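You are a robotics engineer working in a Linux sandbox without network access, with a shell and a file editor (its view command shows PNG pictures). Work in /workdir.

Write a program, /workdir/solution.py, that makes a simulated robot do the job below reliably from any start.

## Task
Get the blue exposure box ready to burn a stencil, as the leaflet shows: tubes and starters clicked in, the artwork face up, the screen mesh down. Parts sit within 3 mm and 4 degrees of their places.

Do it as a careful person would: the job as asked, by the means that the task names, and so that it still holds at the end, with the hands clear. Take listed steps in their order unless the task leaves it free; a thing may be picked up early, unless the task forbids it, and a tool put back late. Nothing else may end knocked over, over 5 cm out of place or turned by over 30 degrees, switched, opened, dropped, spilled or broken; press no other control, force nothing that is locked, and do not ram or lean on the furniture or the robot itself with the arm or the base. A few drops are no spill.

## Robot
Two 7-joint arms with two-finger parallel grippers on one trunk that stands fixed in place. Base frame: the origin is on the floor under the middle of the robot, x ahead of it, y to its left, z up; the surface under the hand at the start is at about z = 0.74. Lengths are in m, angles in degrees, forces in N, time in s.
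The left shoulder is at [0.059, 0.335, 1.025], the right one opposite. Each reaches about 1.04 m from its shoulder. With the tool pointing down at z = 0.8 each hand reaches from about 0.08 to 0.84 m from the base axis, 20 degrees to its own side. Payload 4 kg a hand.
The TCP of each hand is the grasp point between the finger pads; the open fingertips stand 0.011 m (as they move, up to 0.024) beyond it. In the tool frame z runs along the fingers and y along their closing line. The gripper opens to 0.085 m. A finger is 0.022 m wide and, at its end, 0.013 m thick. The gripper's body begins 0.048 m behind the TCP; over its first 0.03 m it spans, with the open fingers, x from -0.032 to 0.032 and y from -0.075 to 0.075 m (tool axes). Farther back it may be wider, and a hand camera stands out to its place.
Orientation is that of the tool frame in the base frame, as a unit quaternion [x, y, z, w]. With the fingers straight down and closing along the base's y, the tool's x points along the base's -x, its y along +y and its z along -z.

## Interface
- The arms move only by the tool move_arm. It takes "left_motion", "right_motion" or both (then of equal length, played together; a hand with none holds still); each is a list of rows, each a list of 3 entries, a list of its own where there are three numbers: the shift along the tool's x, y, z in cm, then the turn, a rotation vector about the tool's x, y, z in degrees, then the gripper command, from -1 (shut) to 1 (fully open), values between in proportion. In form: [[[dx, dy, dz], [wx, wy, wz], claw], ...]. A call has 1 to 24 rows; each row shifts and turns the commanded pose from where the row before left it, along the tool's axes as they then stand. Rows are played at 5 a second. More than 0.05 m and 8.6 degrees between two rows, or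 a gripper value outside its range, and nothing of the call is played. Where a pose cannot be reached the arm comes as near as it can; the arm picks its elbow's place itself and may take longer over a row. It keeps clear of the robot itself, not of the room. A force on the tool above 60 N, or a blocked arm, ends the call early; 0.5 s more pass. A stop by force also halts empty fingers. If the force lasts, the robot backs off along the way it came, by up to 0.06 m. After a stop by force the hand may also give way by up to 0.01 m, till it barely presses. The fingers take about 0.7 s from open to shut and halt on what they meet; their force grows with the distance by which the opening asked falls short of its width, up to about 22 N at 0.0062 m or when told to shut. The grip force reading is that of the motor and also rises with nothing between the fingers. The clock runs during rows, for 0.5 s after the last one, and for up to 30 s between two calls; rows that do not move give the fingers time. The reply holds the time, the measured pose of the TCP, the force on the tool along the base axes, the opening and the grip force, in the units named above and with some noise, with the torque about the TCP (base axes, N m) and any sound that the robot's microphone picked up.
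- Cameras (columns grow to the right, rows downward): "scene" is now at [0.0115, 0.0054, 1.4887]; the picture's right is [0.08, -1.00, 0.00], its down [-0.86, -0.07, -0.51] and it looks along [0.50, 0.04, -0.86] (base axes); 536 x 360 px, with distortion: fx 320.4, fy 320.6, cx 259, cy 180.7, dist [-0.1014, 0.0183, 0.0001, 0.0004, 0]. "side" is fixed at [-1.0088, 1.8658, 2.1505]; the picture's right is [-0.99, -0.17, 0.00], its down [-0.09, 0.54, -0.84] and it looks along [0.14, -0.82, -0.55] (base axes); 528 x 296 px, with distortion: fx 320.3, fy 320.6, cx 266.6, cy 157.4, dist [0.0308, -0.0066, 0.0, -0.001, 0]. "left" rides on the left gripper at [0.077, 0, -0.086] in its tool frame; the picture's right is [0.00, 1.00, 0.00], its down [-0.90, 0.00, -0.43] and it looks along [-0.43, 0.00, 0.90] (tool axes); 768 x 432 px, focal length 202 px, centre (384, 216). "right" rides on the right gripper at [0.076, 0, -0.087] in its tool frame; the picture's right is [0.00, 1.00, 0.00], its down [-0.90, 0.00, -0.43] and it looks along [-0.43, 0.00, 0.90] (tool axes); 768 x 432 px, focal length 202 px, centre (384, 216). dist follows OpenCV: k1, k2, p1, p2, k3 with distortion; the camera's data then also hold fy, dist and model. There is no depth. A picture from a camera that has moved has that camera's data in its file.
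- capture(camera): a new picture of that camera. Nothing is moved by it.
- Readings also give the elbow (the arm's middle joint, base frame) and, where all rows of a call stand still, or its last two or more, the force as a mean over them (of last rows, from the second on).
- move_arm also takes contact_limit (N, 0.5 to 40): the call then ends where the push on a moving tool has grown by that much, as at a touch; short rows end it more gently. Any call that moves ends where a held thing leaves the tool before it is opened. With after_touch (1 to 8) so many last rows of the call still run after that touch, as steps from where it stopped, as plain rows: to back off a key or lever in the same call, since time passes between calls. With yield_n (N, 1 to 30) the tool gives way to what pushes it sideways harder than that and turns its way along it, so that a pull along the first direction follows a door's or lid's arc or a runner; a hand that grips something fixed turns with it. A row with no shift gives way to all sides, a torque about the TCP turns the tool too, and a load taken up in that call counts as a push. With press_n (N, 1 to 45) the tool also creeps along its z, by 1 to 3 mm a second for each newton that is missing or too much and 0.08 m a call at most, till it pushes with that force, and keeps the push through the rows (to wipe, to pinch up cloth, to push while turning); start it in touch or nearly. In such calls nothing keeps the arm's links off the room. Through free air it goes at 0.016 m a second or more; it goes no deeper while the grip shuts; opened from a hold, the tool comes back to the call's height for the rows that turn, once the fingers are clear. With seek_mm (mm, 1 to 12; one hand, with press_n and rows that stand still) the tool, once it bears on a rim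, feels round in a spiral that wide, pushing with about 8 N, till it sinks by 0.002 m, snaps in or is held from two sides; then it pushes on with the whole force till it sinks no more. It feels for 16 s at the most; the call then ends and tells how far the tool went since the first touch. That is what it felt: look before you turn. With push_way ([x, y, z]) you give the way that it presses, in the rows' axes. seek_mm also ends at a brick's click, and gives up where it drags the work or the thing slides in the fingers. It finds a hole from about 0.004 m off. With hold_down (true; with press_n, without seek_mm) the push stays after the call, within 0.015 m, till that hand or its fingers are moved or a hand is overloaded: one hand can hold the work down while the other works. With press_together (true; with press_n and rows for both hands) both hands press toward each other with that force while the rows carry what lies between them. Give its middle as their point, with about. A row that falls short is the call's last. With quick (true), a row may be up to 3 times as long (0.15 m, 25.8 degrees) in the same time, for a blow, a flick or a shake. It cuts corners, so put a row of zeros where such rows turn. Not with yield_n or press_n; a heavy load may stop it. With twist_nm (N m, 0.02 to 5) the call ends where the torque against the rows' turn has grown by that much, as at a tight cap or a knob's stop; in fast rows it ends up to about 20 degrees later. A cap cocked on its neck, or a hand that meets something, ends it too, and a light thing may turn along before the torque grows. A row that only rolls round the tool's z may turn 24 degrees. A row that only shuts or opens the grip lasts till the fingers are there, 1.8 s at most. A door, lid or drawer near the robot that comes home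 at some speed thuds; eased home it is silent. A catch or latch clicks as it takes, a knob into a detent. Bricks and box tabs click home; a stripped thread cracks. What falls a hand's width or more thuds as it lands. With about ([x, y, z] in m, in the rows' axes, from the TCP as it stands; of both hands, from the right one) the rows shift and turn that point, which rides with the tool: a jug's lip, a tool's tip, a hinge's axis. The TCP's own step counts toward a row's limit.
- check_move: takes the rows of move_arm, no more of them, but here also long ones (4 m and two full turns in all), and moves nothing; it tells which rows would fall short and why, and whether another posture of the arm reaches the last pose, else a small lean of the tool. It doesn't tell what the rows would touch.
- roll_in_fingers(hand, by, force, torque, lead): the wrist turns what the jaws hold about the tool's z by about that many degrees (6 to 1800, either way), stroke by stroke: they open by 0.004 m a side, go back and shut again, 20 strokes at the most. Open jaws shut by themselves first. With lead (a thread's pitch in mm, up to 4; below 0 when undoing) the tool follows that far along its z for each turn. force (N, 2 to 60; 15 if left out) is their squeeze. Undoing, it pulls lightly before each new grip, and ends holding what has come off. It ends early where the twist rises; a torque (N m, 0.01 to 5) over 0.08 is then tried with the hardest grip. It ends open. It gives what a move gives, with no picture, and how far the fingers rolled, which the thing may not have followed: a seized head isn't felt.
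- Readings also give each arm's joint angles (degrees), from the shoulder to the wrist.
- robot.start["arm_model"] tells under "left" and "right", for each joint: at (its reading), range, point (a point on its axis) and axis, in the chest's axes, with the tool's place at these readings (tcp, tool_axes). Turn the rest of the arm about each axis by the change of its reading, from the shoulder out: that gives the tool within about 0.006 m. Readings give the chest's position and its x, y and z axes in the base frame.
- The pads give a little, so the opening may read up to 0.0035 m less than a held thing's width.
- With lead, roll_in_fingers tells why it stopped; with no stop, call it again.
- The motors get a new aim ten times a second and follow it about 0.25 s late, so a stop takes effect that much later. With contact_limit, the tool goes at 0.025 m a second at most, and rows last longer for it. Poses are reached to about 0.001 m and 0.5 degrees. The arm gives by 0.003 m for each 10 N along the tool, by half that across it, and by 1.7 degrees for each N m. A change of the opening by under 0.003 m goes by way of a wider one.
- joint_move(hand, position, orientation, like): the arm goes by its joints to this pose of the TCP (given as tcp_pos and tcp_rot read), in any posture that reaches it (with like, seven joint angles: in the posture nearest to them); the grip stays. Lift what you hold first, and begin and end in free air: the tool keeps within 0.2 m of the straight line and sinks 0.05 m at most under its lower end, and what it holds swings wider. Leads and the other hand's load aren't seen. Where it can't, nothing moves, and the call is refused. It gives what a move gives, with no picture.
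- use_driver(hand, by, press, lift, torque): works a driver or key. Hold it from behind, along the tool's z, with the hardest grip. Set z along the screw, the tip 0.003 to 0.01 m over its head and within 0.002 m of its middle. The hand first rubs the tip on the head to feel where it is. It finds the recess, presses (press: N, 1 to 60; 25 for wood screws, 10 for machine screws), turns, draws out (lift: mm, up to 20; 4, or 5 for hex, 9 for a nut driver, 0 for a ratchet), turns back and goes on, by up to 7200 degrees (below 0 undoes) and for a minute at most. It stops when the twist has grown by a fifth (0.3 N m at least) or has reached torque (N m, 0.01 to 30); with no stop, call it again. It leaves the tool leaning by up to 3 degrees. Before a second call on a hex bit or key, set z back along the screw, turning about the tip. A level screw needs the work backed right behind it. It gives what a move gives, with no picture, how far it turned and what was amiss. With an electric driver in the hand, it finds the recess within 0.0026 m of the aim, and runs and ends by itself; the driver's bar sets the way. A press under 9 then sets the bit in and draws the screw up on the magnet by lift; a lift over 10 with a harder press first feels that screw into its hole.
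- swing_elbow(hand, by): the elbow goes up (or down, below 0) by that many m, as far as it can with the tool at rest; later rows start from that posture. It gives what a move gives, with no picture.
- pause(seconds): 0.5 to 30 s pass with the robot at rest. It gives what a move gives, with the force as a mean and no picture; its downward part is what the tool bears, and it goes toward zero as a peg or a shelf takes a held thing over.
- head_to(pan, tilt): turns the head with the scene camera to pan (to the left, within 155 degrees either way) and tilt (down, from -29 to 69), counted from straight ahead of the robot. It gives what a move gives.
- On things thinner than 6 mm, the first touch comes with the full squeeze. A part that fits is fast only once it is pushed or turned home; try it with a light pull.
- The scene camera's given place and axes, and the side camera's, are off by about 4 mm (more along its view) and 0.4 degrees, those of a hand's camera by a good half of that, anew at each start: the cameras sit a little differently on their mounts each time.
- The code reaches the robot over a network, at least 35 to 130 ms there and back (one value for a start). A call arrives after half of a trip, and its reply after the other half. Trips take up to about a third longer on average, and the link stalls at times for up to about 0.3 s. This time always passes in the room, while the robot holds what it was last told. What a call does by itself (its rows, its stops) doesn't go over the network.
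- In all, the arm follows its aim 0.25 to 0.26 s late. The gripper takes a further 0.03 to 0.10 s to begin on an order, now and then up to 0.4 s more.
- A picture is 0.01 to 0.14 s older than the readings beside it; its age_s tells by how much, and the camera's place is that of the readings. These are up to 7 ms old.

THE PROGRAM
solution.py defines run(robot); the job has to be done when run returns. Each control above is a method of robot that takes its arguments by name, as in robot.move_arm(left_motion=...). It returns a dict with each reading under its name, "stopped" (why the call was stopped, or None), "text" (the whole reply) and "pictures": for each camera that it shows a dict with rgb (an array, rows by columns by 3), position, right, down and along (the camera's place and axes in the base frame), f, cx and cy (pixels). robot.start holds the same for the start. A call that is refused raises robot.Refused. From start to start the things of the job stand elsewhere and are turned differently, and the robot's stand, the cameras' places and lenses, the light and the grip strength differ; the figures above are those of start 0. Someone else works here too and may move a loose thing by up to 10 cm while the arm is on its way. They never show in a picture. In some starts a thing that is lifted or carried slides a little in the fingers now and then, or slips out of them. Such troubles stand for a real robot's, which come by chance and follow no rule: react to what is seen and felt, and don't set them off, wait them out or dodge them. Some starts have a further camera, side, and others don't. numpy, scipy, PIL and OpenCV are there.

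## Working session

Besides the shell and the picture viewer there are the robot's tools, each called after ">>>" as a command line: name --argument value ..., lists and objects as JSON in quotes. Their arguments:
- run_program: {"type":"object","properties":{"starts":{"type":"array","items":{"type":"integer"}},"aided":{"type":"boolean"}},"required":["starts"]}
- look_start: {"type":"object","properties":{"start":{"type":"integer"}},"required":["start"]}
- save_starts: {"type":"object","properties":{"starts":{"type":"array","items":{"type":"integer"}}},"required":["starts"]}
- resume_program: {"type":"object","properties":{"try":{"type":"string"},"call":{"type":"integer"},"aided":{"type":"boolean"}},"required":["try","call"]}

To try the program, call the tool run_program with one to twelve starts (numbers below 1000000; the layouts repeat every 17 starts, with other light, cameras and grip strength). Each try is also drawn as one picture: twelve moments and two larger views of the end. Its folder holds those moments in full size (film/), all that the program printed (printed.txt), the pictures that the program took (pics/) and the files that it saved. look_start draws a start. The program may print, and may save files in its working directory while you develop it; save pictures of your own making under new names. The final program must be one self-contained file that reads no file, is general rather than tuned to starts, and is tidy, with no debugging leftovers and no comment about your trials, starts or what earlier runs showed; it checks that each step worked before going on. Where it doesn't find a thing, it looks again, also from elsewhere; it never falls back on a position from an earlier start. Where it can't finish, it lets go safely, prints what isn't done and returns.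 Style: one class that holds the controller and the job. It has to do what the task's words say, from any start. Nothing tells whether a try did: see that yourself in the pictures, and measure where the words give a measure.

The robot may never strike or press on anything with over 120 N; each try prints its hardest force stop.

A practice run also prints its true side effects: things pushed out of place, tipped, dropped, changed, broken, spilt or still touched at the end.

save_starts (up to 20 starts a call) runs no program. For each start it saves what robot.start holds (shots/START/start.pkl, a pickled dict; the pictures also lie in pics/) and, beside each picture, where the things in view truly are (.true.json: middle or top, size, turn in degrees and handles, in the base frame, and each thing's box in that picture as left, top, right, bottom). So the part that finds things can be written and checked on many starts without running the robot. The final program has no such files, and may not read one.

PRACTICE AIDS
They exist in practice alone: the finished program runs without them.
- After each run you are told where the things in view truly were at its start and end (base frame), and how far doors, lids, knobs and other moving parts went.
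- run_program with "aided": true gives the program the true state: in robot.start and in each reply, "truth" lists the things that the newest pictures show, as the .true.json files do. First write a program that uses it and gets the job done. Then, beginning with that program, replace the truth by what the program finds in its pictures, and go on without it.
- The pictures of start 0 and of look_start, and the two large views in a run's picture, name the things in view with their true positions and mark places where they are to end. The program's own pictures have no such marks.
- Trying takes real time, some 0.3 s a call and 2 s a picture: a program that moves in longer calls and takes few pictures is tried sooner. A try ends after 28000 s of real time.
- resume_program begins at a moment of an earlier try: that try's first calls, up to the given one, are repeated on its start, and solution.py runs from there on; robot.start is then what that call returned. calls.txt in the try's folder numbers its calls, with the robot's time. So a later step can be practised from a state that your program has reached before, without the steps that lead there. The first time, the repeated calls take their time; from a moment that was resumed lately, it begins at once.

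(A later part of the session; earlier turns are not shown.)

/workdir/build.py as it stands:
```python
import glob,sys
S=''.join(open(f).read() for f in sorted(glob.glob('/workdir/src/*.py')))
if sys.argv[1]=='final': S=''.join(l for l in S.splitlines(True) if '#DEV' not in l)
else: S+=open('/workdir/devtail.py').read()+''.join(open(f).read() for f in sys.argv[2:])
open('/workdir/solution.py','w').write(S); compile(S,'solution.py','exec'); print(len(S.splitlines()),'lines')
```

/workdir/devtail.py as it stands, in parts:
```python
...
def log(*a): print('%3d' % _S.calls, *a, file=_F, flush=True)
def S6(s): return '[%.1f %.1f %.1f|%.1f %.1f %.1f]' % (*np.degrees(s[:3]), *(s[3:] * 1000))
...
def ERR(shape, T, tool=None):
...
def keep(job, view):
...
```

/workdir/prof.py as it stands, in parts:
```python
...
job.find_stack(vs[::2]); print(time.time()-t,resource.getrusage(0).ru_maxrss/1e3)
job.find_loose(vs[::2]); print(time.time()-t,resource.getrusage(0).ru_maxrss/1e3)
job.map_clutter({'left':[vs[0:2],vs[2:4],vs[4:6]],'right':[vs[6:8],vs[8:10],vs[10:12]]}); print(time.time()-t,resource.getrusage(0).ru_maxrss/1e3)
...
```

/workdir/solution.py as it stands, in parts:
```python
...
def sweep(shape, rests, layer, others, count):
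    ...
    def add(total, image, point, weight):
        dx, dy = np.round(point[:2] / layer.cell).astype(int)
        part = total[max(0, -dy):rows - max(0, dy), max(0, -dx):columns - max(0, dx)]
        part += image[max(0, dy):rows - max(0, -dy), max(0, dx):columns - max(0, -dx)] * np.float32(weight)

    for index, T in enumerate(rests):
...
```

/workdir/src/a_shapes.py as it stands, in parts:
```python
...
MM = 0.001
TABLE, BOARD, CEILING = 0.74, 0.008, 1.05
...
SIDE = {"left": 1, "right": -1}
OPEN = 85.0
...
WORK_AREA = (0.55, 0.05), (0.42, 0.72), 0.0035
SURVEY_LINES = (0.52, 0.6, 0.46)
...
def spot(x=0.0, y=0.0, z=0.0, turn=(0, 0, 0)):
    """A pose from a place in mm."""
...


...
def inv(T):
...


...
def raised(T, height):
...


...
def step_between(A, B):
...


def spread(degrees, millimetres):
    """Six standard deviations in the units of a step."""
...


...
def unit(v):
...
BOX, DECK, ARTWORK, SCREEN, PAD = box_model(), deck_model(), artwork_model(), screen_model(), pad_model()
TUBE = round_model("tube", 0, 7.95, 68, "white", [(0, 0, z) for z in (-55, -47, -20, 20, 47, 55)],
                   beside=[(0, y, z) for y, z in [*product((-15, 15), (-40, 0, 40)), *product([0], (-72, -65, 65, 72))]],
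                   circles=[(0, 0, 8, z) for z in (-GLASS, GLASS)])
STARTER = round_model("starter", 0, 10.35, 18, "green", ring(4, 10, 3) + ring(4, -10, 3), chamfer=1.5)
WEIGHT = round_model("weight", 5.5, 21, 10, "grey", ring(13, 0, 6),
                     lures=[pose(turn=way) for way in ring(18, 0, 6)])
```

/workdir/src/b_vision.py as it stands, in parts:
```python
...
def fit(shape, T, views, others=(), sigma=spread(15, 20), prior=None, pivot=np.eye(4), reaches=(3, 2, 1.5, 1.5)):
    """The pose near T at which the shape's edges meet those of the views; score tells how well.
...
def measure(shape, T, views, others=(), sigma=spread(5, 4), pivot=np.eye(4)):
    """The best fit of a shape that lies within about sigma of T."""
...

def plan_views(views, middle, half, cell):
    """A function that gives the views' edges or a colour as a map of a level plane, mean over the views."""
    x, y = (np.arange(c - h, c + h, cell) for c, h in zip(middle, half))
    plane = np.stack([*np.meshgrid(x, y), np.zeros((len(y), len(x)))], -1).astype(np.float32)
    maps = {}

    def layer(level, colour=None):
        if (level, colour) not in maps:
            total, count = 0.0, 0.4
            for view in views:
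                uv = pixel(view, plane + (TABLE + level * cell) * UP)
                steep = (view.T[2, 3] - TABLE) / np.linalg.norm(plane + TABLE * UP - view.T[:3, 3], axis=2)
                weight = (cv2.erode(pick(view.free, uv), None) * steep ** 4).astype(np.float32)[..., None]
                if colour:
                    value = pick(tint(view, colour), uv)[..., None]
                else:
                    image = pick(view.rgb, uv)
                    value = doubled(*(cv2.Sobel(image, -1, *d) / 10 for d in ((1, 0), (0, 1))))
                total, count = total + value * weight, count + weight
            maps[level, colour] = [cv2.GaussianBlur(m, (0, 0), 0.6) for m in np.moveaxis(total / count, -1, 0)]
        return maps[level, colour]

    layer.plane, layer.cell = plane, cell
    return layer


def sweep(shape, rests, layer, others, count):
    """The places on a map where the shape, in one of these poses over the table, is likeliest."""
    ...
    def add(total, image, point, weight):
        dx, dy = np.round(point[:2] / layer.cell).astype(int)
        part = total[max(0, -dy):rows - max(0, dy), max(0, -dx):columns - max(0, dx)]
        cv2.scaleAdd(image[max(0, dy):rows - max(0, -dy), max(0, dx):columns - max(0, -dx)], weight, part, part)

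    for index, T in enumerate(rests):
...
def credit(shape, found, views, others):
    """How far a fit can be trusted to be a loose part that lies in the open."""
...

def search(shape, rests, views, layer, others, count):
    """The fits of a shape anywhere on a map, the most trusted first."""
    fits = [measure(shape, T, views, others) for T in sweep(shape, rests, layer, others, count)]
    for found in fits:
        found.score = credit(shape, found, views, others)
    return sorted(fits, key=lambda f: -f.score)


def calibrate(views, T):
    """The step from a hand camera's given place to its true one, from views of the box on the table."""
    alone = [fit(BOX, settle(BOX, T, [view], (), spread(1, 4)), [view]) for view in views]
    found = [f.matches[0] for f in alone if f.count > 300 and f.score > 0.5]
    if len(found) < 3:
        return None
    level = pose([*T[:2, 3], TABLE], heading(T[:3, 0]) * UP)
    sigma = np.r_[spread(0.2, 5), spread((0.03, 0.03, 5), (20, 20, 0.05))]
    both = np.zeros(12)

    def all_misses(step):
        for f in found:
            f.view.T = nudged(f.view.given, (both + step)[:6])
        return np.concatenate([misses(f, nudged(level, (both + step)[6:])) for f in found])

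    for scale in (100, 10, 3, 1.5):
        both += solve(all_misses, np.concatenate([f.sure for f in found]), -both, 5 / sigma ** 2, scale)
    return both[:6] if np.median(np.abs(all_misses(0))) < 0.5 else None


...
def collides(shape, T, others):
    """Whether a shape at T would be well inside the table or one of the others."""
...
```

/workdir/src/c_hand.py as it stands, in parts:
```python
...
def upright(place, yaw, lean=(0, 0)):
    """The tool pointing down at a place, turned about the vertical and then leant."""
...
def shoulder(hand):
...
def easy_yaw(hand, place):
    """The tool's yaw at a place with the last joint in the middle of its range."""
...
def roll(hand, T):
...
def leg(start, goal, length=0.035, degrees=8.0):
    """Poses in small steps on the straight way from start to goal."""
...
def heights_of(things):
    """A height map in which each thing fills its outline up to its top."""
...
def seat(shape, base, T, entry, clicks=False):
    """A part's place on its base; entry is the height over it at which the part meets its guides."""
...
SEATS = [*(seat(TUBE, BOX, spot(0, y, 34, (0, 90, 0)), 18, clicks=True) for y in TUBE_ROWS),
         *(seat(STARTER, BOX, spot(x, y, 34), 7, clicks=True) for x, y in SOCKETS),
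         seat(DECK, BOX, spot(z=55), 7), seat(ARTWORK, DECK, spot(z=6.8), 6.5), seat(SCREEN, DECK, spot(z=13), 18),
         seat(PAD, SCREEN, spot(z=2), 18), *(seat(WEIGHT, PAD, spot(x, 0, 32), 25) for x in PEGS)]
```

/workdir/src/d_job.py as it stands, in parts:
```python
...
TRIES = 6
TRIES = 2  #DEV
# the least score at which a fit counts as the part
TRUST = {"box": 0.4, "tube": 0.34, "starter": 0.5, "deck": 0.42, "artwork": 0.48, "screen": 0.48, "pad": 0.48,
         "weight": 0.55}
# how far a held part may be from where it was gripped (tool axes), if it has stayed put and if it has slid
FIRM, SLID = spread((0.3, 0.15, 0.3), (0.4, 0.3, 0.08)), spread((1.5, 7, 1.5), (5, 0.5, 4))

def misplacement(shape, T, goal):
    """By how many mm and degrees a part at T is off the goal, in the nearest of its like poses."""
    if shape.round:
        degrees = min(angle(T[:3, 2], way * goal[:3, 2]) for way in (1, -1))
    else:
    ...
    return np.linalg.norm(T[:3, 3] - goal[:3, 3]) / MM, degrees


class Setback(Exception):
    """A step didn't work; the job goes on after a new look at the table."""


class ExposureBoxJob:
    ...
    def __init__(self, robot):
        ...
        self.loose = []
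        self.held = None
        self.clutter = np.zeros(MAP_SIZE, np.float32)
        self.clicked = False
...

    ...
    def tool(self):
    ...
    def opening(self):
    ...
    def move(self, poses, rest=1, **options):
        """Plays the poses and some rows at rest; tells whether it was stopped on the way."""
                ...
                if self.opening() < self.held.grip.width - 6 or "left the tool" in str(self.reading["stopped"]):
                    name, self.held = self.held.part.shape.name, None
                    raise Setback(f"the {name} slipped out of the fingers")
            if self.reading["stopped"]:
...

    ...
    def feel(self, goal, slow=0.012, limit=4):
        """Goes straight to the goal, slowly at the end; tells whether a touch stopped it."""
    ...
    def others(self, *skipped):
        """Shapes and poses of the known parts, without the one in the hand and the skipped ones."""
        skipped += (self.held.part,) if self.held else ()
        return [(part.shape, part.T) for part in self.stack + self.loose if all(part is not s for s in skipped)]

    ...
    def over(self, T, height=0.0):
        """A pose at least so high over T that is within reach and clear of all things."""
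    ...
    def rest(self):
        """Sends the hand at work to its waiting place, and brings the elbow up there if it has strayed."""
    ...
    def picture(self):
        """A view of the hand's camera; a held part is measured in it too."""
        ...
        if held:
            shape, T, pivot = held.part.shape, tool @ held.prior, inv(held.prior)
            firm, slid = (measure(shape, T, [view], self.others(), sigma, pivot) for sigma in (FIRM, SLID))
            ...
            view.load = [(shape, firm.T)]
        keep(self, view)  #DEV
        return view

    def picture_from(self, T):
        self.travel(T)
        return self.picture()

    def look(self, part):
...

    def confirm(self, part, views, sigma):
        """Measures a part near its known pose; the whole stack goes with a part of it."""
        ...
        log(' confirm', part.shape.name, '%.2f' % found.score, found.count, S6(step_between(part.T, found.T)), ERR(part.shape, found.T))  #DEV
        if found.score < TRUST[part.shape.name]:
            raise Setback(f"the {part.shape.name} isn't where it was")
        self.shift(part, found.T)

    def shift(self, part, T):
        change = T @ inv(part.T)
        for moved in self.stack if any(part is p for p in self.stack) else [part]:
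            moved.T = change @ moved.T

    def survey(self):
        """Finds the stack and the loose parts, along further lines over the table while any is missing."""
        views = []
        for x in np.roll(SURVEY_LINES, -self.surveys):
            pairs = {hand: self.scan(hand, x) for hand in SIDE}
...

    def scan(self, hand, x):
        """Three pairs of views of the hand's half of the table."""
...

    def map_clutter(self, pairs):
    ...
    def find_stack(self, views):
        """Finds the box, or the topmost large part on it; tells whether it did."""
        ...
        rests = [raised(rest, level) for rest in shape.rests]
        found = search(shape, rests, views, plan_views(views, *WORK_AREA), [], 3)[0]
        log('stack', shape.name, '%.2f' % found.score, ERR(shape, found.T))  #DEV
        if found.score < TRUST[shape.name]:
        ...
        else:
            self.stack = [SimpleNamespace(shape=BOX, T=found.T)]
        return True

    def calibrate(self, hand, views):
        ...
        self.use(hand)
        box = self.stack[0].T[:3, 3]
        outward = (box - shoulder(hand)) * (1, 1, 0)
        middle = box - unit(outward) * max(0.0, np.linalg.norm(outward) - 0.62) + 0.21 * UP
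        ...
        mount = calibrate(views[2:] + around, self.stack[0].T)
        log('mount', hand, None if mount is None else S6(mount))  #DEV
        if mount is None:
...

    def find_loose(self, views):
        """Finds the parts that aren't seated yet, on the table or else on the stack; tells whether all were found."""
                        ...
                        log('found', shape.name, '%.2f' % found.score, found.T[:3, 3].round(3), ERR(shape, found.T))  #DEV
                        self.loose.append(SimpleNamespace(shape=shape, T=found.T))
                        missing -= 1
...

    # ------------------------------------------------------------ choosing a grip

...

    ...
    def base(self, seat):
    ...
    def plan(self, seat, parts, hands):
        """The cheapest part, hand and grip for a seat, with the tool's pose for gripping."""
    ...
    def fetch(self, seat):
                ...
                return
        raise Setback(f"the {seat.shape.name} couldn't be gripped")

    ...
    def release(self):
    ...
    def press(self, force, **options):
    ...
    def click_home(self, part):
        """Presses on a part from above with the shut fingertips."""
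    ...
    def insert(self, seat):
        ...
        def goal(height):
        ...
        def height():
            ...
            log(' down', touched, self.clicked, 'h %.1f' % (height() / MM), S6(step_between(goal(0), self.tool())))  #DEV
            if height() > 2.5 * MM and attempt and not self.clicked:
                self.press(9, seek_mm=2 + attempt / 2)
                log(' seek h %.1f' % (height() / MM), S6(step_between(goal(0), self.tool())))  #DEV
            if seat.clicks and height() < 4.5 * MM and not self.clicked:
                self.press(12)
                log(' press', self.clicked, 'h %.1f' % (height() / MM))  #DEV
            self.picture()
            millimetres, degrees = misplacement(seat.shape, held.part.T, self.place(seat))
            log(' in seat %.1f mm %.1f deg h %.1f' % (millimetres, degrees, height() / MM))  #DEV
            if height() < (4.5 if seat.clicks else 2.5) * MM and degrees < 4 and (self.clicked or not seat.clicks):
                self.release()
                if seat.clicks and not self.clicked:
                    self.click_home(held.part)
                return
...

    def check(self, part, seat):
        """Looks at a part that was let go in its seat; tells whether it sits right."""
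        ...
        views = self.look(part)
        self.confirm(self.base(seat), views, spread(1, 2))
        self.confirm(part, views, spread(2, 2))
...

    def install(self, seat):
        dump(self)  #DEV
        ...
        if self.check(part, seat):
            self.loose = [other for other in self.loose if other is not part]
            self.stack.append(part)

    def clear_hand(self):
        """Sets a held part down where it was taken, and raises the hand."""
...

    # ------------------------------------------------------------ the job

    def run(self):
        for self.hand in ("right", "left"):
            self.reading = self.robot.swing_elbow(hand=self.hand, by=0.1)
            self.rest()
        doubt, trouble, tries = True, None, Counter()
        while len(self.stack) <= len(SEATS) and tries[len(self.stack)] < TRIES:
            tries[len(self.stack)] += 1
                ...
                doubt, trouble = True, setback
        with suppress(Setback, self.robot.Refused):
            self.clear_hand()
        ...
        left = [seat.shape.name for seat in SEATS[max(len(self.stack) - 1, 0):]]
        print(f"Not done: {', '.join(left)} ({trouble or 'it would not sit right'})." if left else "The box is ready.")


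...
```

```bash
cd /workdir && python - <<'E'
p='src/b_vision.py'; s=open(p).read()
s=s.replace('''        cv2.scaleAdd(image[max(0, dy):rows - max(0, -dy), max(0, dx):columns - max(0, -dx)], weight, part, part)
''','''        part += image[max(0, dy):rows - max(0, -dy), max(0, dx):columns - max(0, -dx)] * np.float32(weight)
''')
s=s.replace('''def plan_views(views''','''def in_fingers(shape, T, view, others):
    """The fit of a part that was gripped at T, and whether it has clearly sunk or slid from there."""
    pivot = inv(T) @ view.tool
    firm = measure(shape, T, [view], others, spread((0.3, 0.15, 0.3), (0.4, 0.3, 0.08)), pivot)
    sunk = max((fit(shape, raised(T, -drop * MM), [view], others, spread(0.3, (0.3, 0.6, 1.5)), None, pivot)
                for drop in np.arange(2.5, 15, 2.5)), key=lambda f: f.score)
    slid = measure(shape, T, [view], others, spread((1.5, 7, 1.5), (5, 0.5, 5)), pivot)
    best = firm
    for rival, doubt in ((sunk, 4), (slid, 10)):
        if rival.score > best.score + 0.05 + doubt / (rival.count + 1):
            best = rival
    log('  held', '%.2f' % firm.score, S6(step_between(T @ pivot, firm.T @ pivot)), '| %.2f %.2f' % (sunk.score, slid.score), '' if best is firm else 'MOVED ' + S6(step_between(T @ pivot, best.T @ pivot)), firm.count, ERR(shape, T, view.tool))  #DEV
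    return best.T, best is not firm


def plan_views(views''',1)
open(p,'w').write(s)

p='src/a_shapes.py'; s=open(p).read()
open(p,'w').write(s)
p='src/c_hand.py'; s=open(p).read()
s=s.replace("spot(x, y, 34), 7, clicks","spot(x, y, 33.3), 7.5, clicks")
open(p,'w').write(s)

p='src/d_job.py'; s=open(p).read()
def rep(a,b):
    global s
    assert s.count(a)==1,a
    s=s.replace(a,b)
def between(a,b,new):
    global s
    i=s.index(a); j=s.index(b,i); s=s[:i]+new+s[j:]
rep("TRIES = 2  #DEV","TRIES = 4  #DEV")
between("# how far a held part may be","\n\ndef misplacement","")
rep('''    """A step didn't work; the job goes on after a new look at the table."""
''','''    """A step didn't work; the job goes on after a new look for the part at fault, or at the whole table."""

    def __init__(self, message, part=None):
        super().__init__(message)
        self.part = part
''')
rep('''        self.held = None
        self.clutter''','''        self.ghosts = []
        self.held = None
        self.clutter''')
rep('''                    name, self.held = self.held.part.shape.name, None
                    raise Setback(f"the {name} slipped out of the fingers")''','''                    part, self.held = self.held.part, None
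                    log('LOST at', self.tool()[:3, 3].round(3), 'gap %.1f' % self.opening())  #DEV
                    raise Setback(f"the {part.shape.name} slipped out of the fingers", part)''')
between("            shape, T, pivot = held.part.shape","        keep(self, view)",'''            held.part.T, moved = in_fingers(held.part.shape, tool @ held.prior, view, self.others())
            held.T = inv(tool) @ held.part.T
            held.prior = held.T if moved else held.prior
            view.load = [(held.part.shape, held.part.T)]
''')
rep('''    def confirm(self, part, views, sigma):''','''    def look_round(self, place, turns):
        """Views from all round a place on the table."""
        self.gap = OPEN
        outward = (place - shoulder(self.hand)) * (1, 1, 0)
        middle = np.r_[place[:2], TABLE + 0.21] - unit(outward) * max(0.0, np.linalg.norm(outward) - 0.62)
        yaws = easy_yaw(self.hand, middle) - SIDE[self.hand] * np.array(turns)
        return [self.picture_from(self.over(upright(middle, yaw) @ spot(x=-30))) for yaw in yaws]

    def confirm(self, part, views, sigma, lenience=0.0):''')
rep('''        if found.score < TRUST[part.shape.name]:
            raise Setback(f"the {part.shape.name} isn't where it was")''','''        if found.score < TRUST[part.shape.name] - lenience:
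            raise Setback(f"the {part.shape.name} isn't where it was", part)''')
rep('''        for moved in self.stack if any(part is p for p in self.stack) else [part]:''','''        for moved in self.stack if part in self.stack else [part]:''')
rep('''if all(part is not s for s in skipped)]''','''if part not in skipped]''')
between("        for x in np.roll(SURVEY_LINES","    def scan(",'''        for round_, x in enumerate(np.roll(SURVEY_LINES, -self.surveys)):
            pairs = {hand: self.scan(hand, x) for hand in SIDE}
            views += [pair[0] for hand in SIDE for pair in pairs[hand]]
            known, self.loose = self.loose, []
            if not self.find_stack(views):
                continue
            for hand in SIDE:
                if hand not in self.mounts:
                    self.map_clutter(pairs)
                    self.calibrate(hand, [view for pair in pairs[hand] for view in pair])
            for part in known:
                self.admit(part.shape, [measure(part.shape, part.T, views, self.others())], views)
            table = plan_views(views, *WORK_AREA)
            for shape in sorted(dict.fromkeys(self.missing()), key=lambda shape: (shape.round, -shape.size)):
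                self.find(shape, views, table, thorough=round_ > 0)
            self.map_clutter(pairs)
            if not self.missing():
                break
        self.surveys += 1
        if not self.stack:
            raise Setback("the box wasn't found")

''')
rep('''        found = search(shape, rests, views, plan_views(views, *WORK_AREA), [], 3)[0]
''','''        found = max(search(shape, rests, views, plan_views(views, *WORK_AREA), [], 3), key=lambda f: f.score)
''')
rep("self.stack = [SimpleNamespace(shape=BOX, T=found.T)]","self.stack = [Part(BOX, found.T)]")
between("        box = self.stack[0].T[:3, 3]\n        outward","        log('mount'",'''        mount = calibrate(views[2:] + self.look_round(self.stack[0].T[:3, 3], (110, 35, -35, -110)), self.stack[0].T)
''')
between("    def find_loose(","    # ------------------------------------------------------------ choosing",'''    def missing(self):
        """The shapes of the parts that are neither seated nor known to lie somewhere."""
        wanted = Counter(seat.shape for seat in SEATS[len(self.stack) - 1:])
        return list((wanted - Counter(part.shape for part in self.loose)).elements())

    def admit(self, shape, fits, views):
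        """Takes the most trusted of these fits as loose parts, as long as such parts are missing."""
        for trust, found in sorted(((credit(shape, f, views, self.others()), f) for f in fits), key=lambda pair: -pair[0]):
            ghost = any(shape is other and np.linalg.norm(found.T[:3, 3] - place) < 0.012 for other, place in self.ghosts)
            if shape in self.missing() and trust > TRUST[shape.name] and not ghost and not collides(shape, found.T, self.others()):
                log('found', shape.name, '%.2f' % trust, found.T[:3, 3].round(3), 'up %.2f' % found.T[2, 2], ERR(shape, found.T))  #DEV
                self.loose.append(Part(shape, found.T))

    def find(self, shape, views, table, thorough):
        """Searches a map of the table for missing parts of a shape; if thorough, also tumbled and on the stack."""
        low = (0, 0.008, 0.016) if shape.round else (0.006, 0.017)
        trials = [(table, low, shape.rests)]
        if thorough:
            high = np.arange(0.016, heights_of(self.others(*self.loose)).max() - TABLE + 0.004, 0.009)
            on_stack = plan_views(views, self.stack[0].T[:2, 3], (0.2, 0.2), table.cell)
            trials += [(table, low, shape.tumbled), (on_stack, high, [*shape.rests, *shape.tumbled])]
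        self.admit(shape, [found for layer, floors, rests in trials if rests for found in search(
            shape, [raised(rest, floor) for rest in rests for floor in floors], views, layer, self.others(),
            12 if shape.round else 3)], views)

    def find_again(self, part):
        """Looks for a loose part round the place where it was last seen; tells whether it was found."""
        place = part.T[:3, 3]
        views = self.look_round(place, (110, 0, -110))
        self.loose.remove(part)
        self.admit(part.shape, [measure(part.shape, part.T, views, self.others())], views)
        if part.shape in self.missing():
            self.find(part.shape, views, plan_views(views, place[:2], (0.22, 0.22), WORK_AREA[2]), thorough=True)
        if part.shape in self.missing():
            self.ghosts.append((part.shape, place))
        return part.shape not in self.missing()

''')
rep('''        raise Setback(f"the {seat.shape.name} couldn't be gripped")''','''        raise Setback(f"the {seat.shape.name} couldn't be gripped", plan.part)''')
between("            if height() > 2.5 * MM and attempt","            self.picture()\n            millimetres",'''            if seat.clicks and height() < 4.5 * MM and not self.clicked:
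                self.press(12)
                log(' press', self.clicked, 'h %.1f' % (height() / MM))  #DEV
            if not seat.clicks and 1.2 * MM < height() < seat.entry - 2 * MM:
                self.press(7)
                log(' press h %.1f' % (height() / MM))  #DEV
            if height() > 2.5 * MM and attempt and not self.clicked:
                self.press(9, seek_mm=2 + attempt / 2)
                log(' seek h %.1f' % (height() / MM), S6(step_between(goal(0), self.tool())))  #DEV
''')
between("            millimetres, degrees = misplacement(seat.shape, held.part.T, self.place(seat))","    def check(",'''            degrees = misplacement(seat.shape, held.part.T, self.place(seat))[1]
            log(' in seat %.1f mm %.1f deg h %.1f' % (*misplacement(seat.shape, held.part.T, self.place(seat)), height() / MM))  #DEV
            if self.clicked if seat.clicks else height() < 2.5 * MM and degrees < 4:
                break
            self.move(leg(self.tool(), raised(self.tool(), seat.entry + 6 * MM - height()), 5 * MM))
        else:
            raise Setback(f"the {seat.shape.name} didn't go into its seat", held.part)
        for _ in range(0 if seat.clicks else 3):
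            if np.linalg.norm((held.part.T - self.place(seat))[:2, 3]) > 0.7 * MM:
                self.feel(goal(height()), slow=0, limit=8)
                log(' centre', ((held.part.T - self.place(seat))[:3, 3] / MM).round(1))  #DEV
        self.release()
        if seat.clicks and not self.clicked:
            self.click_home(held.part)

''')
between("        self.confirm(self.base(seat), views, spread(1, 2))","    def install(",'''        self.confirm(part, views, spread(2, 2), lenience=0.1)
        if not self.sits(part, seat):
            self.confirm(self.base(seat), views, spread(1, 2))
        return self.sits(part, seat) and (self.clicked or not seat.clicks)

    def sits(self, part, seat):
        millimetres, degrees = misplacement(seat.shape, part.T, self.place(seat))
        log('CHECK', seat.shape.name, '%.1f mm %.1f deg' % (millimetres, degrees), ((part.T - self.place(seat))[:3, 3] / MM).round(1), self.clicked)  #DEV
        return millimetres < 2.8 and degrees < 3.8

''')
rep('''            self.loose = [other for other in self.loose if other is not part]
            self.stack.append(part)''','''            self.loose.remove(part)
            self.stack.append(part)''')
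between("        doubt, trouble, tries = True","        with suppress",'''        setback, tries = Setback("nothing has been seen yet"), Counter()
        while len(self.stack) <= len(SEATS) and tries[len(self.stack)] < TRIES:
            tries[len(self.stack)] += 1
            try:
                if setback:
                    self.recover(setback)
                setback = None
                self.install(SEATS[len(self.stack) - 1])
            except Setback as trouble:
                setback = trouble
                log('SETBACK', setback)  #DEV
            except self.robot.Refused as refusal:
                setback = Setback(str(refusal))
                log('REFUSED', setback)  #DEV
''')
rep("({trouble or","({setback or")
rep('''    # ------------------------------------------------------------ the job
''','''    # ------------------------------------------------------------ the job

    def recover(self, setback):
        self.clear_hand()
        if setback.part not in self.loose or not self.find_again(setback.part):
            self.rest()
            self.survey()
''')
rep('''class Setback(Exception):''','''@dataclass(eq=False)
class Part:
    shape: SimpleNamespace
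    T: np.ndarray


class Setback(Exception):''')
open(p,'w').write(s)
p='src/b_vision.py'; s=open(p).read()
between("def search(","def calibrate(",'''def search(shape, rests, views, layer, others, count):
    """The fits of a shape at its likeliest places on a map."""
    return [measure(shape, T, views, others) for T in sweep(shape, rests, layer, others, count)]


''')
open(p,'w').write(s)
E
grep -n "SimpleNamespace(" src/a_shapes.py
```

```text
164:    return SimpleNamespace(
```

```bash
cd /workdir && python - <<'E'
p='src/d_job.py'; s=open(p).read()
def rep(a,b):
    global s
    assert s.count(a)==1,a
    s=s.replace(a,b)
rep('''@dataclass(eq=False)
class Part:
    shape: SimpleNamespace
    T: np.ndarray
''','''def among(thing, things):
    return any(thing is other for other in things)
''')
rep("[Part(BOX, found.T)]","[SimpleNamespace(shape=BOX, T=found.T)]")
rep("self.loose.append(Part(shape, found.T))","self.loose.append(SimpleNamespace(shape=shape, T=found.T))")
rep("if part in self.stack else","if among(part, self.stack) else")
rep("if part not in skipped]","if not among(part, skipped)]")
rep('''            for shape in sorted(dict.fromkeys(self.missing()), key=lambda shape: (shape.round, -shape.size)):
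                self.find(shape, views, table, thorough=round_ > 0)
            self.map_clutter(pairs)
            if not self.missing():
                break''','''            for shape in filter(self.missing, LOOSE_SHAPES):
                self.find(shape, views, table, thorough=round_ > 0)
            self.map_clutter(pairs)
            if not any(map(self.missing, LOOSE_SHAPES)):
                break''')
rep('''    def missing(self):
        """The shapes of the parts that are neither seated nor known to lie somewhere."""
        wanted = Counter(seat.shape for seat in SEATS[len(self.stack) - 1:])
        return list((wanted - Counter(part.shape for part in self.loose)).elements())
''','''    def missing(self, shape):
        """Whether a part of this shape is neither seated nor known to lie somewhere."""
        return sum(seat.shape is shape for seat in SEATS) > sum(part.shape is shape for part in self.stack + self.loose)
''')
rep("if shape in self.missing() and","if self.missing(shape) and")
s=s.replace("if part.shape in self.missing():","if self.missing(part.shape):")
rep("return part.shape not in self.missing()","return not self.missing(part.shape)")
rep('''        self.loose.remove(part)
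        self.admit''','''        self.forget(part)
        self.admit''')
rep('''            self.loose.remove(part)
''','''            self.forget(part)
''')
rep('''    def admit(self''','''    def forget(self, part):
        self.loose = [other for other in self.loose if other is not part]

    def admit(self''')
rep("if setback.part not in self.loose or not self.find_again(setback.part):","if not (among(setback.part, self.loose) and self.find_again(setback.part)):")
rep('''        self.clear_hand()
        if not (among(setback.part, self.loose) and self.find_again(setback.part)):
            self.rest()
            self.survey()''','''        self.clear_hand()
        if not (among(setback.part, self.loose) and self.find_again(setback.part)):
            self.survey()''')
rep('''# the least score''','''LOOSE_SHAPES = (DECK, SCREEN, PAD, ARTWORK, TUBE, WEIGHT, STARTER)
# the least score''')
open(p,'w').write(s)
E
sed -n '/def survey/,/def scan/p;/def insert/,/def check/p' src/d_job.py; sed -i 's/^job.find_loose(vs\[::2\]);/tb=plan_views(vs[::2],*WORK_AREA); [job.find(sh,vs[::2],tb,False) for sh in LOOSE_SHAPES]; print([p.shape.name for p in job.loose]);/' prof.py; python prof.py | head -7
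```

```text
    def survey(self):
        """Finds the stack and the loose parts, along further lines over the table while any is missing."""
        views = []
        for round_, x in enumerate(np.roll(SURVEY_LINES, -self.surveys)):
            pairs = {hand: self.scan(hand, x) for hand in SIDE}
            views += [pair[0] for hand in SIDE for pair in pairs[hand]]
            known, self.loose = self.loose, []
            if not self.find_stack(views):
                continue
            for hand in SIDE:
                if hand not in self.mounts:
                    self.map_clutter(pairs)
                    self.calibrate(hand, [view for pair in pairs[hand] for view in pair])
            for part in known:
                self.admit(part.shape, [measure(part.shape, part.T, views, self.others())], views)
            table = plan_views(views, *WORK_AREA)
            for shape in filter(self.missing, LOOSE_SHAPES):
                self.find(shape, views, table, thorough=round_ > 0)
            self.map_clutter(pairs)
            if not any(map(self.missing, LOOSE_SHAPES)):
                break
        self.surveys += 1
        if not self.stack:
            raise Setback("the box wasn't found")

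    def scan(self, hand, x):
    def insert(self, seat):
        """Lowers the held part into its seat and lets go of it there."""
        held, base = self.held, self.base(seat)
        poses = self.place(seat) @ np.array(seat.shape.twins) @ inv(held.T)
        chosen = self.cheapest(poses, self.hand, held.grip.release, self.crowding(self.others()))[1]
        if chosen is None:
            raise Setback(f"the {seat.shape.name}'s seat is out of reach")
        in_base = inv(base.T) @ chosen @ held.T

        def goal(height):
            return raised(base.T @ in_base @ inv(held.T), height)

        def height():
            return held.part.T[2, 3] - self.place(seat)[2, 3]

        for attempt in range(4):
            self.travel(self.over(goal(seat.entry)))
            views = self.look(base)
            self.confirm(base, views, spread(1.5, 3))
            self.travel(self.over(goal(seat.entry)))
            self.feel(goal(seat.entry + 6 * MM), slow=0)
            self.confirm(base, views + [self.picture()], spread(0.5, 1))
            self.align(goal(seat.entry + 3 * MM))
            log(' hover', S6(step_between(goal(seat.entry + 3 * MM), self.tool())), 'tilt %.0f roll %.0f' % (angle(self.tool()[:3, 2], -UP), roll(self.hand, self.tool())))  #DEV
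            self.clicked = False
            touched = self.feel(goal(-3 * MM), slow=seat.entry + 6 * MM)
            log(' down', touched, self.clicked, 'h %.1f' % (height() / MM), S6(step_between(goal(0), self.tool())))  #DEV
            if seat.clicks and height() < 4.5 * MM and not self.clicked:
                self.press(12)
                log(' press', self.clicked, 'h %.1f' % (height() / MM))  #DEV
            if not seat.clicks and 1.2 * MM < height() < seat.entry - 2 * MM:
                self.press(7)
                log(' press h %.1f' % (height() / MM))  #DEV
            if height() > 2.5 * MM and attempt and not self.clicked:
                self.press(9, seek_mm=2 + attempt / 2)
                log(' seek h %.1f' % (height() / MM), S6(step_between(goal(0), self.tool())))  #DEV
            self.picture()
            degrees = misplacement(seat.shape, held.part.T, self.place(seat))[1]
            log(' in seat %.1f mm %.1f deg h %.1f' % (*misplacement(seat.shape, held.part.T, self.place(seat)), height() / MM))  #DEV
            if self.clicked if seat.clicks else height() < 2.5 * MM and degrees < 4:
                break
            self.move(leg(self.tool(), raised(self.tool(), seat.entry + 6 * MM - height()), 5 * MM))
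        else:
            raise Setback(f"the {seat.shape.name} didn't go into its seat", held.part)
        for _ in range(0 if seat.clicks else 3):
            if np.linalg.norm((held.part.T - self.place(seat))[:2, 3]) > 0.7 * MM:
                self.feel(goal(height()), slow=0, limit=8)
                log(' centre', ((held.part.T - self.place(seat))[:3, 3] / MM).round(1))  #DEV
        self.release()
        if seat.clicks and not self.clicked:
            self.click_home(held.part)

    def check(self, part, seat):
views 0.39250969886779785 264.076
10.470146417617798 317.776
['deck', 'screen', 'pad', 'artwork', 'tube', 'tube', 'weight', 'weight', 'starter', 'starter']
58.185335636138916 395.088
59.59383034706116 414.872
68.67365050315857
72.76083111763
```

```bash
cd /workdir && rm -rf runs/014_start4[02345678] runs/011* && python build.py dev && cat > summ.sh <<'E'
# summ.sh RUNPREFIX : compact view of the logs
for d in runs/$1*; do echo "== $d"; grep -E "SETBACK|REFUSED|LOST|MOVED|CHECK|END|Error|seek|press h|found.* up [-0]\.[0-8]|heard: (thud|pop)" $d/log.txt | grep -v "found tube" | sed 's/stopped in row.*//; s/  held.*MOVED/ MOVED/' | awk '/CHECK/{c=c" "substr($3,1,3) $4"/"$6; next} {if(c)print c; c=""; print substr($0,1,130)} END{if(c)print c}'; done
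E
```

```text
1464 lines
```

>>> run_program --starts '[51,52,53,54,55,56]' --aided true

```text
start 51: the program ran to its end; ended at 881 s after 471 calls; force stops 0; side effects: none; picture: runs/015_start51/film.png
truly, at the start (base frame, m): exposure box middle [0.469, 0.058, 0.771], turned 92.0 degrees; window deck middle [0.65, 0.48, 0.773], turned -120.0 degrees; artwork plate middle [0.462, 0.41, 0.761], turned -90.0 degrees; coated screen middle [0.656, -0.209, 0.768], turned -91.0 degrees; pressure pad middle [0.698, 0.046, 0.767], turned 90.0 degrees; ring weight middle [0.411, 0.533, 0.758], turned 10.0 degrees; ring weight middle [0.693, 0.186, 0.75], turned 7.0 degrees; lamp tube middle [0.406, -0.166, 0.76], turned -91.0 degrees; lamp tube middle [0.56, -0.345, 0.755], turned 97.0 degrees; lamp starter middle [0.467, -0.432, 0.758], turned 155.0 degrees; lamp starter middle [0.473, -0.368, 0.758], turned 23.0 degrees; lamp board middle [0.559, -0.208, 0.75], turned -91.0 degrees; deck board middle [0.562, 0.41, 0.749], turned -90.0 degrees
truly, at the end (base frame, m): exposure box middle [0.469, 0.058, 0.771], turned 92.0 degrees; window deck middle [0.47, 0.058, 0.81], turned 92.0 degrees; artwork plate middle [0.47, 0.059, 0.805], turned 92.0 degrees; coated screen middle [0.471, 0.058, 0.818], turned 92.0 degrees; pressure pad middle [0.472, 0.057, 0.837], turned 92.0 degrees; ring weight middle [0.474, 0.015, 0.843], turned -141.0 degrees; ring weight middle [0.471, 0.099, 0.843], turned 24.0 degrees; lamp tube middle [0.423, 0.057, 0.774], turned -88.0 degrees; lamp tube middle [0.465, 0.058, 0.774], turned -89.0 degrees; deck board middle [0.562, 0.41, 0.749], turned -90.0 degrees; lamp board middle [0.56, -0.208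, 0.75], turned -91.0 degrees
The box is ready.

start 52: the program ran to its end; ended at 725 s after 401 calls; force stops 0; side effects: none; picture: runs/015_start52/film.png
truly, at the start (base frame, m): exposure box middle [0.506, 0.072, 0.771], turned 165.0 degrees; window deck middle [0.632, 0.376, 0.773], turned 100.0 degrees; artwork plate middle [0.464, 0.387, 0.761], turned -85.0 degrees; coated screen middle [0.65, -0.21, 0.768], turned -87.0 degrees; pressure pad middle [0.516, -0.178, 0.775], turned -87.0 degrees; ring weight middle [0.547, 0.582, 0.75], turned 26.0 degrees; ring weight middle [0.42, 0.249, 0.757], turned -169.0 degrees; lamp tube middle [0.392, -0.315, 0.756], turned 92.0 degrees; lamp tube middle [0.517, -0.384, 0.753], turned 61.0 degrees; lamp starter middle [0.473, -0.276, 0.766], turned 139.0 degrees; lamp starter middle [0.627, -0.337, 0.766], turned -152.0 degrees; lamp board middle [0.553, -0.216, 0.75], turned -87.0 degrees; deck board middle [0.564, 0.395, 0.749], turned -85.0 degrees
truly, at the end (base frame, m): exposure box middle [0.506, 0.072, 0.771], turned 165.0 degrees; window deck middle [0.506, 0.073, 0.81], turned 165.0 degrees; artwork plate middle [0.507, 0.073, 0.805], turned -15.0 degrees; coated screen middle [0.505, 0.073, 0.818], turned 165.0 degrees; pressure pad middle [0.505, 0.071, 0.837], turned 165.0 degrees; ring weight middle [0.463, 0.083, 0.843], turned -121.0 degrees; ring weight middle [0.546, 0.06, 0.843], turned 119.0 degrees; lamp tube middle [0.494, 0.028, 0.774], turned -15.0 degrees; lamp tube middle [0.505, 0.069, 0.774], turned -15.0 degrees; deck board middle [0.564, 0.395, 0.749], turned -85.0 degrees; lamp board middle [0.553, -0.216, 0.75], turned -87.0 degrees
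The box is ready.

start 53: the program ran to its end; ended at 819 s after 443 calls; force stops 0; side effects: none; picture: runs/015_start53/film.png
truly, at the start (base frame, m): exposure box middle [0.576, 0.113, 0.771], turned -56.0 degrees; window deck middle [0.718, 0.434, 0.77], turned -6.0 degrees; artwork plate middle [0.462, 0.41, 0.761], turned -90.0 degrees; coated screen middle [0.727, -0.28, 0.767], turned -33.0 degrees; pressure pad middle [0.524, -0.195, 0.775], turned -81.0 degrees; ring weight middle [0.444, 0.595, 0.75], turned -25.0 degrees; ring weight middle [0.393, 0.198, 0.75], turned -171.0 degrees; lamp tube middle [0.562, -0.036, 0.748], turned 10.0 degrees; lamp tube middle [0.48, -0.339, 0.756], turned -79.0 degrees; lamp starter middle [0.412, -0.23, 0.766], turned 101.0 degrees; lamp starter middle [0.412, 0.061, 0.758], turned 80.0 degrees; lamp board middle [0.565, -0.229, 0.75], turned -81.0 degrees; deck board middle [0.562, 0.41, 0.749], turned -90.0 degrees
truly, at the end (base frame, m): exposure box middle [0.576, 0.113, 0.771], turned -56.0 degrees; window deck middle [0.576, 0.113, 0.81], turned -56.0 degrees; artwork plate middle [0.577, 0.113, 0.805], turned 124.0 degrees; coated screen middle [0.576, 0.114, 0.818], turned -56.0 degrees; pressure pad middle [0.577, 0.116, 0.837], turned 124.0 degrees; ring weight middle [0.553, 0.151, 0.843], turned -78.0 degrees; ring weight middle [0.601, 0.081, 0.843], turned -161.0 degrees; deck board middle [0.562, 0.41, 0.749], turned -90.0 degrees; lamp board middle [0.565, -0.229, 0.75], turned -81.0 degrees
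The box is ready.

start 54: the program ran to its end; ended at 792 s after 444 calls; force stops 0; side effects: none; picture: runs/015_start54/film.png
truly, at the start (base frame, m): exposure box middle [0.391, 0.131, 0.771], turned 105.0 degrees; window deck middle [0.571, 0.471, 0.773], turned 126.0 degrees; artwork plate middle [0.383, 0.406, 0.761], turned -89.0 degrees; coated screen middle [0.667, -0.227, 0.764], turned 179.0 degrees; pressure pad middle [0.446, -0.174, 0.775], turned -91.0 degrees; ring weight middle [0.376, 0.53, 0.758], turned -53.0 degrees; ring weight middle [0.621, 0.282, 0.758], turned -124.0 degrees; lamp tube middle [0.327, -0.171, 0.76], turned -91.0 degrees; lamp tube middle [0.413, -0.382, 0.748], turned -9.0 degrees; lamp starter middle [0.377, -0.056, 0.758], turned -139.0 degrees; lamp starter middle [0.532, 0.065, 0.758], turned 142.0 degrees; lamp board middle [0.48, -0.215, 0.75], turned -91.0 degrees; deck board middle [0.483, 0.407, 0.749], turned -89.0 degrees; leaflet middle [0.798, 0.099, 0.873], turned -96.0 degrees
truly, at the end (base frame, m): exposure box middle [0.391, 0.131, 0.771], turned 105.0 degrees; window deck middle [0.39, 0.132, 0.81], turned 105.0 degrees; artwork plate middle [0.39, 0.132, 0.805], turned 105.0 degrees; coated screen middle [0.39, 0.131, 0.818], turned -75.0 degrees; pressure pad middle [0.39, 0.132, 0.837], turned -74.0 degrees; ring weight middle [0.403, 0.09, 0.843], turned -129.0 degrees; ring weight middle [0.379, 0.174, 0.843], turned -133.0 degrees; lamp tube middle [0.387, 0.13, 0.774], turned -75.0 degrees; lamp tube middle [0.346, 0.119, 0.774], turned 105.0 degrees; deck board middle [0.483, 0.407, 0.749], turned -89.0 degrees; lamp board middle [0.48, -0.215, 0.75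], turned -91.0 degrees
The box is ready.

start 55: the program ran to its end; ended at 708 s after 400 calls; force stops 0; side effects: none; picture: runs/015_start55/film.png
truly, at the start (base frame, m): exposure box middle [0.591, 0.051, 0.771], turned 58.0 degrees; window deck middle [0.631, 0.376, 0.773], turned -165.0 degrees; artwork plate middle [0.463, 0.352, 0.761], turned -89.0 degrees; coated screen middle [0.662, -0.28, 0.768], turned -90.0 degrees; pressure pad middle [0.53, -0.276, 0.775], turned 92.0 degrees; ring weight middle [0.387, 0.48, 0.756], turned 114.0 degrees; ring weight middle [0.614, 0.534, 0.75], turned -18.0 degrees; lamp tube middle [0.365, -0.145, 0.748], turned -87.0 degrees; lamp tube middle [0.547, -0.102, 0.748], turned 179.0 degrees; lamp starter middle [0.616, -0.409, 0.766], turned 54.0 degrees; lamp starter middle [0.397, -0.268, 0.766], turned 161.0 degrees; lamp board middle [0.565, -0.28, 0.75], turned -90.0 degrees; deck board middle [0.563, 0.353, 0.749], turned -89.0 degrees
truly, at the end (base frame, m): exposure box middle [0.591, 0.051, 0.771], turned 58.0 degrees; window deck middle [0.592, 0.051, 0.81], turned -122.0 degrees; artwork plate middle [0.592, 0.051, 0.805], turned -121.0 degrees; coated screen middle [0.591, 0.051, 0.818], turned -122.0 degrees; pressure pad middle [0.592, 0.052, 0.837], turned -121.0 degrees; ring weight middle [0.57, 0.015, 0.843], turned -42.0 degrees; ring weight middle [0.615, 0.088, 0.843], turned 96.0 degrees; lamp tube middle [0.552, 0.075, 0.774], turned -121.0 degrees; lamp tube middle [0.588, 0.054, 0.774], turned -121.0 degrees; deck board middle [0.563, 0.353, 0.749], turned -89.0 degrees; lamp board middle [0.565, -0.28, 0.75], turned -90.0 degrees
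The box is ready.

start 56: the program ran to its end; ended at 729 s after 411 calls; force stops 0; side effects: none; picture: runs/015_start56/film.png
truly, at the start (base frame, m): exposure box middle [0.46, 0.06, 0.771], turned -101.0 degrees; window deck middle [0.461, 0.357, 0.773], turned -89.0 degrees; artwork plate middle [0.333, 0.355, 0.761], turned -90.0 degrees; coated screen middle [0.474, -0.413, 0.76], turned -132.0 degrees; pressure pad middle [0.399, -0.219, 0.775], turned -87.0 degrees; ring weight middle [0.264, 0.381, 0.758], turned -17.0 degrees; ring weight middle [0.408, 0.518, 0.75], turned 139.0 degrees; lamp tube middle [0.303, -0.159, 0.758], turned 82.0 degrees; lamp tube middle [0.517, -0.091, 0.748], turned 172.0 degrees; lamp starter middle [0.296, -0.315, 0.766], turned 2.0 degrees; lamp starter middle [0.278, -0.442, 0.758], turned 173.0 degrees; deck board middle [0.433, 0.354, 0.749], turned -90.0 degrees; leaflet middle [0.77, 0.067, 0.873], turned -93.0 degrees; lamp board middle [0.436, -0.257, 0.75], turned -87.0 degrees
truly, at the end (base frame, m): exposure box middle [0.46, 0.06, 0.771], turned -101.0 degrees; window deck middle [0.461, 0.061, 0.81], turned -101.0 degrees; artwork plate middle [0.461, 0.061, 0.805], turned -101.0 degrees; coated screen middle [0.461, 0.061, 0.818], turned -101.0 degrees; pressure pad middle [0.462, 0.062, 0.837], turned -101.0 degrees; ring weight middle [0.47, 0.104, 0.843], turned 3.0 degrees; ring weight middle [0.455, 0.02, 0.843], turned 4.0 degrees; lamp tube middle [0.505, 0.051, 0.774], turned 79.0 degrees; deck board middle [0.433, 0.354, 0.749], turned -90.0 degrees; lamp board middle [0.436, -0.257, 0.75], turned -87.0 degrees; green t-shirt middle [0.448, 0.687, 0.766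]
The box is ready.
```

```bash
cd /workdir; bash summ.sh 015
```

```text
== runs/015_start51
 tub1.3/3.2 tub1.3/3.2
101  MOVED [-2.5 1.8 0.1|0.4 0.8 -1.9] 124 true-prior(0.6 0.1 -1.8) tilt 4
110  MOVED [0.0 -0.0 0.1|-0.2 0.2 0.3] 108 true-prior(0.0 -1.5 -0.2) tilt 0
 tub1.8/2.0 tub1.8/2.0 sta0.9/0.3 sta0.9/0.3
165 SETBACK the starter isn't where it was
 sta0.9/0.2 sta0.9/0.2 dec0.4/0.1 dec0.4/0.1 art0.8/0.6 art0.8/0.6
310  press h 9.8
327  press h -0.1
 scr0.6/0.2 scr0.6/0.2 pad2.1/1.3 pad2.1/1.3 wei0.8/0.9 wei0.8/0.9
431  press h 3.4
446  press h 3.1
447     > {'press_n': 9, 'seek_mm': 2.5} the left tool went since the first touch: [0.0025, 0.0026, -0.0005] F [-3.7, 3.3, 7.0]
447  seek h 2.6 [0.2 0.1 -0.2|-3.6 -3.5 -2.6]
 wei1.4/0.5 wei1.4/0.5
471 END real 1385 s, sim 881.4
== runs/015_start52
 tub0.5/1.1 tub0.5/1.1 tub0.5/1.1 tub0.5/1.1 sta0.5/0.2 sta0.5/0.2 sta0.7/0.2 sta0.7/0.2 dec0.4/0.3 dec0.4/0.3 art1.1/0.3 art1.1/0.3 scr0.3/0.3 scr0.3/0.3
316  MOVED [-0.8 -1.4 0.2|1.4 -0.6 -2.9] 223 true-prior(1.1 0.2 -0.9) tilt 0
 pad3.2/0.6 pad2.7/0.5 wei0.8/1.3 wei0.8/1.3 wei0.5/1.4 wei0.5/1.4
401 END real 1152 s, sim 724.6
== runs/015_start53
 63  MOVED [-0.0 -0.1 -0.1|-0.2 0.9 -1.0] 125 true-prior(0.7 0.0 0.4) tilt 11
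 tub0.5/0.4 tub0.5/0.4 tub0.7/0.6 tub0.7/0.6 sta0.8/0.1 sta0.8/0.1 sta1.0/0.1 sta1.0/0.1 dec0.3/0.2 dec0.3/0.2 art0.4/0.6 art0.4/0.6
283  press h 0.4
 scr1.3/1.4 scr1.3/1.4 pad1.4/1.5 pad1.4/1.5
354  press h 3.3
369  press h 3.5
370     > {'press_n': 9, 'seek_mm': 2.5} the left tool went since the first touch: [0.0029, -0.0006, -0.0001] F [0.6, 3.7, 6.4]
370  seek h 3.5 [0.5 -0.0 0.4|2.0 -2.7 -3.4]
385  press h 3.6
386     > {'press_n': 9, 'seek_mm': 3.0} the left tool went since the first touch: [0.0006, 0.0046, 0.0] F [-1.6, -3.3, 6.5]
386  seek h 3.5 [-0.1 0.6 -0.3|-3.3 -2.8 -3.5]
 wei0.2/1.8 wei0.2/1.8 wei0.6/0.4 wei0.6/0.4
443 END real 1371 s, sim 818.8
== runs/015_start54
 tub0.7/0.6 tub0.7/0.6
 86 SETBACK the left arm didn't get where it was sent
 tub1.2/0.4 tub1.2/0.4 sta0.6/0.3 sta0.6/0.3
193  MOVED [0.0 -0.0 -0.0|-0.1 0.1 2.4] 46 true-prior(-0.7 0.1 3.3) tilt 0
 sta0.2/0.4 sta0.2/0.4 dec0.8/0.2 dec0.8/0.2 art0.7/0.4 art0.7/0.4
318  MOVED [0.2 0.0 -0.1|-1.1 0.2 3.8] 339 true-prior(-0.1 0.2 3.1) tilt 0
324  press h -0.6
 scr0.8/0.2 scr0.8/0.2
347  MOVED [2.0 -2.4 0.4|1.3 1.3 -1.2] 219 true-prior(1.6 0.6 0.1) tilt 1
358  press h 0.9
 pad1.4/1.7 pad1.4/1.7 wei0.9/0.3 wei0.9/0.3 wei0.5/1.1 wei0.5/1.1
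444 END real 1265 s, sim 792.4
== runs/015_start55
 76     > {} heard: pop F [0.3, 1.2, -0.1]
 tub0.5/1.6 tub0.5/1.6 tub0.2/2.2 tub0.2/2.2
131  MOVED [-0.0 -0.2 0.0|-0.4 0.5 3.4] 44 true-prior(0.3 -0.2 5.0) tilt 0
 sta0.9/0.1 sta0.9/0.1 sta1.3/0.2 sta1.3/0.2 dec0.4/0.2 dec0.4/0.2 art0.8/0.4 art0.8/0.4 scr0.5/0.3 scr0.5/0.3
326  MOVED [2.3 -2.4 0.0|0.8 -0.0 -0.6] 219 true-prior(0.8 0.0 0.2) tilt 1
 pad1.9/0.6 pad1.9/0.6 wei0.7/1.2 wei0.7/1.2 wei0.6/1.0 wei0.6/1.0
400 END real 1126 s, sim 708.2
== runs/015_start56
 66  MOVED [-0.1 0.0 0.1|0.7 0.3 -1.2] 123 true-prior(1.8 -0.1 -0.4) tilt 6
 78     > {} heard: pop F [0.2, 0.4, 0.5]
 tub1.5/0.1 tub1.5/0.1
103  MOVED [-0.4 3.0 0.2|-2.7 0.1 0.1] 120 true-prior(-0.7 -0.4 2.9) tilt 63
105  MOVED [-0.0 1.2 0.1|-1.1 -0.0 2.3] 120 true-prior(0.5 0.0 1.9) tilt 63
 tub1.8/0.9 tub1.8/0.9 sta0.7/0.0 sta0.7/0.0 sta0.5/0.3 sta0.5/0.3
203  MOVED [0.3 -0.2 -0.3|0.5 0.9 3.3] 507 true-prior(0.2 -0.2 4.0) tilt 1
205  MOVED [-1.1 0.3 0.2|0.4 -0.0 2.3] 546 true-prior(1.4 -1.5 3.8) tilt 2
207  MOVED [-2.7 0.1 0.6|0.8 -1.0 1.6] 579 true-prior(1.6 -1.1 4.9) tilt 4
 dec0.3/0.2 dec0.3/0.2 art0.9/0.5 art0.9/0.5
268  MOVED [-0.3 -0.3 -0.1|-0.7 0.3 5.8] 337 true-prior(0.5 0.5 6.4) tilt 0
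 scr0.6/0.3 scr0.6/0.3 pad0.7/1.0 pad0.7/1.0
350  press h 2.5
358  MOVED [0.0 -0.0 -0.0|-0.8 0.9 1.0] 105 true-prior(0.1 0.1 1.3) tilt 1
367  press h 1.1
 wei0.9/0.8 wei0.9/0.8 wei0.9/1.2 wei0.9/1.2
411 END real 1280 s, sim 729.1
```

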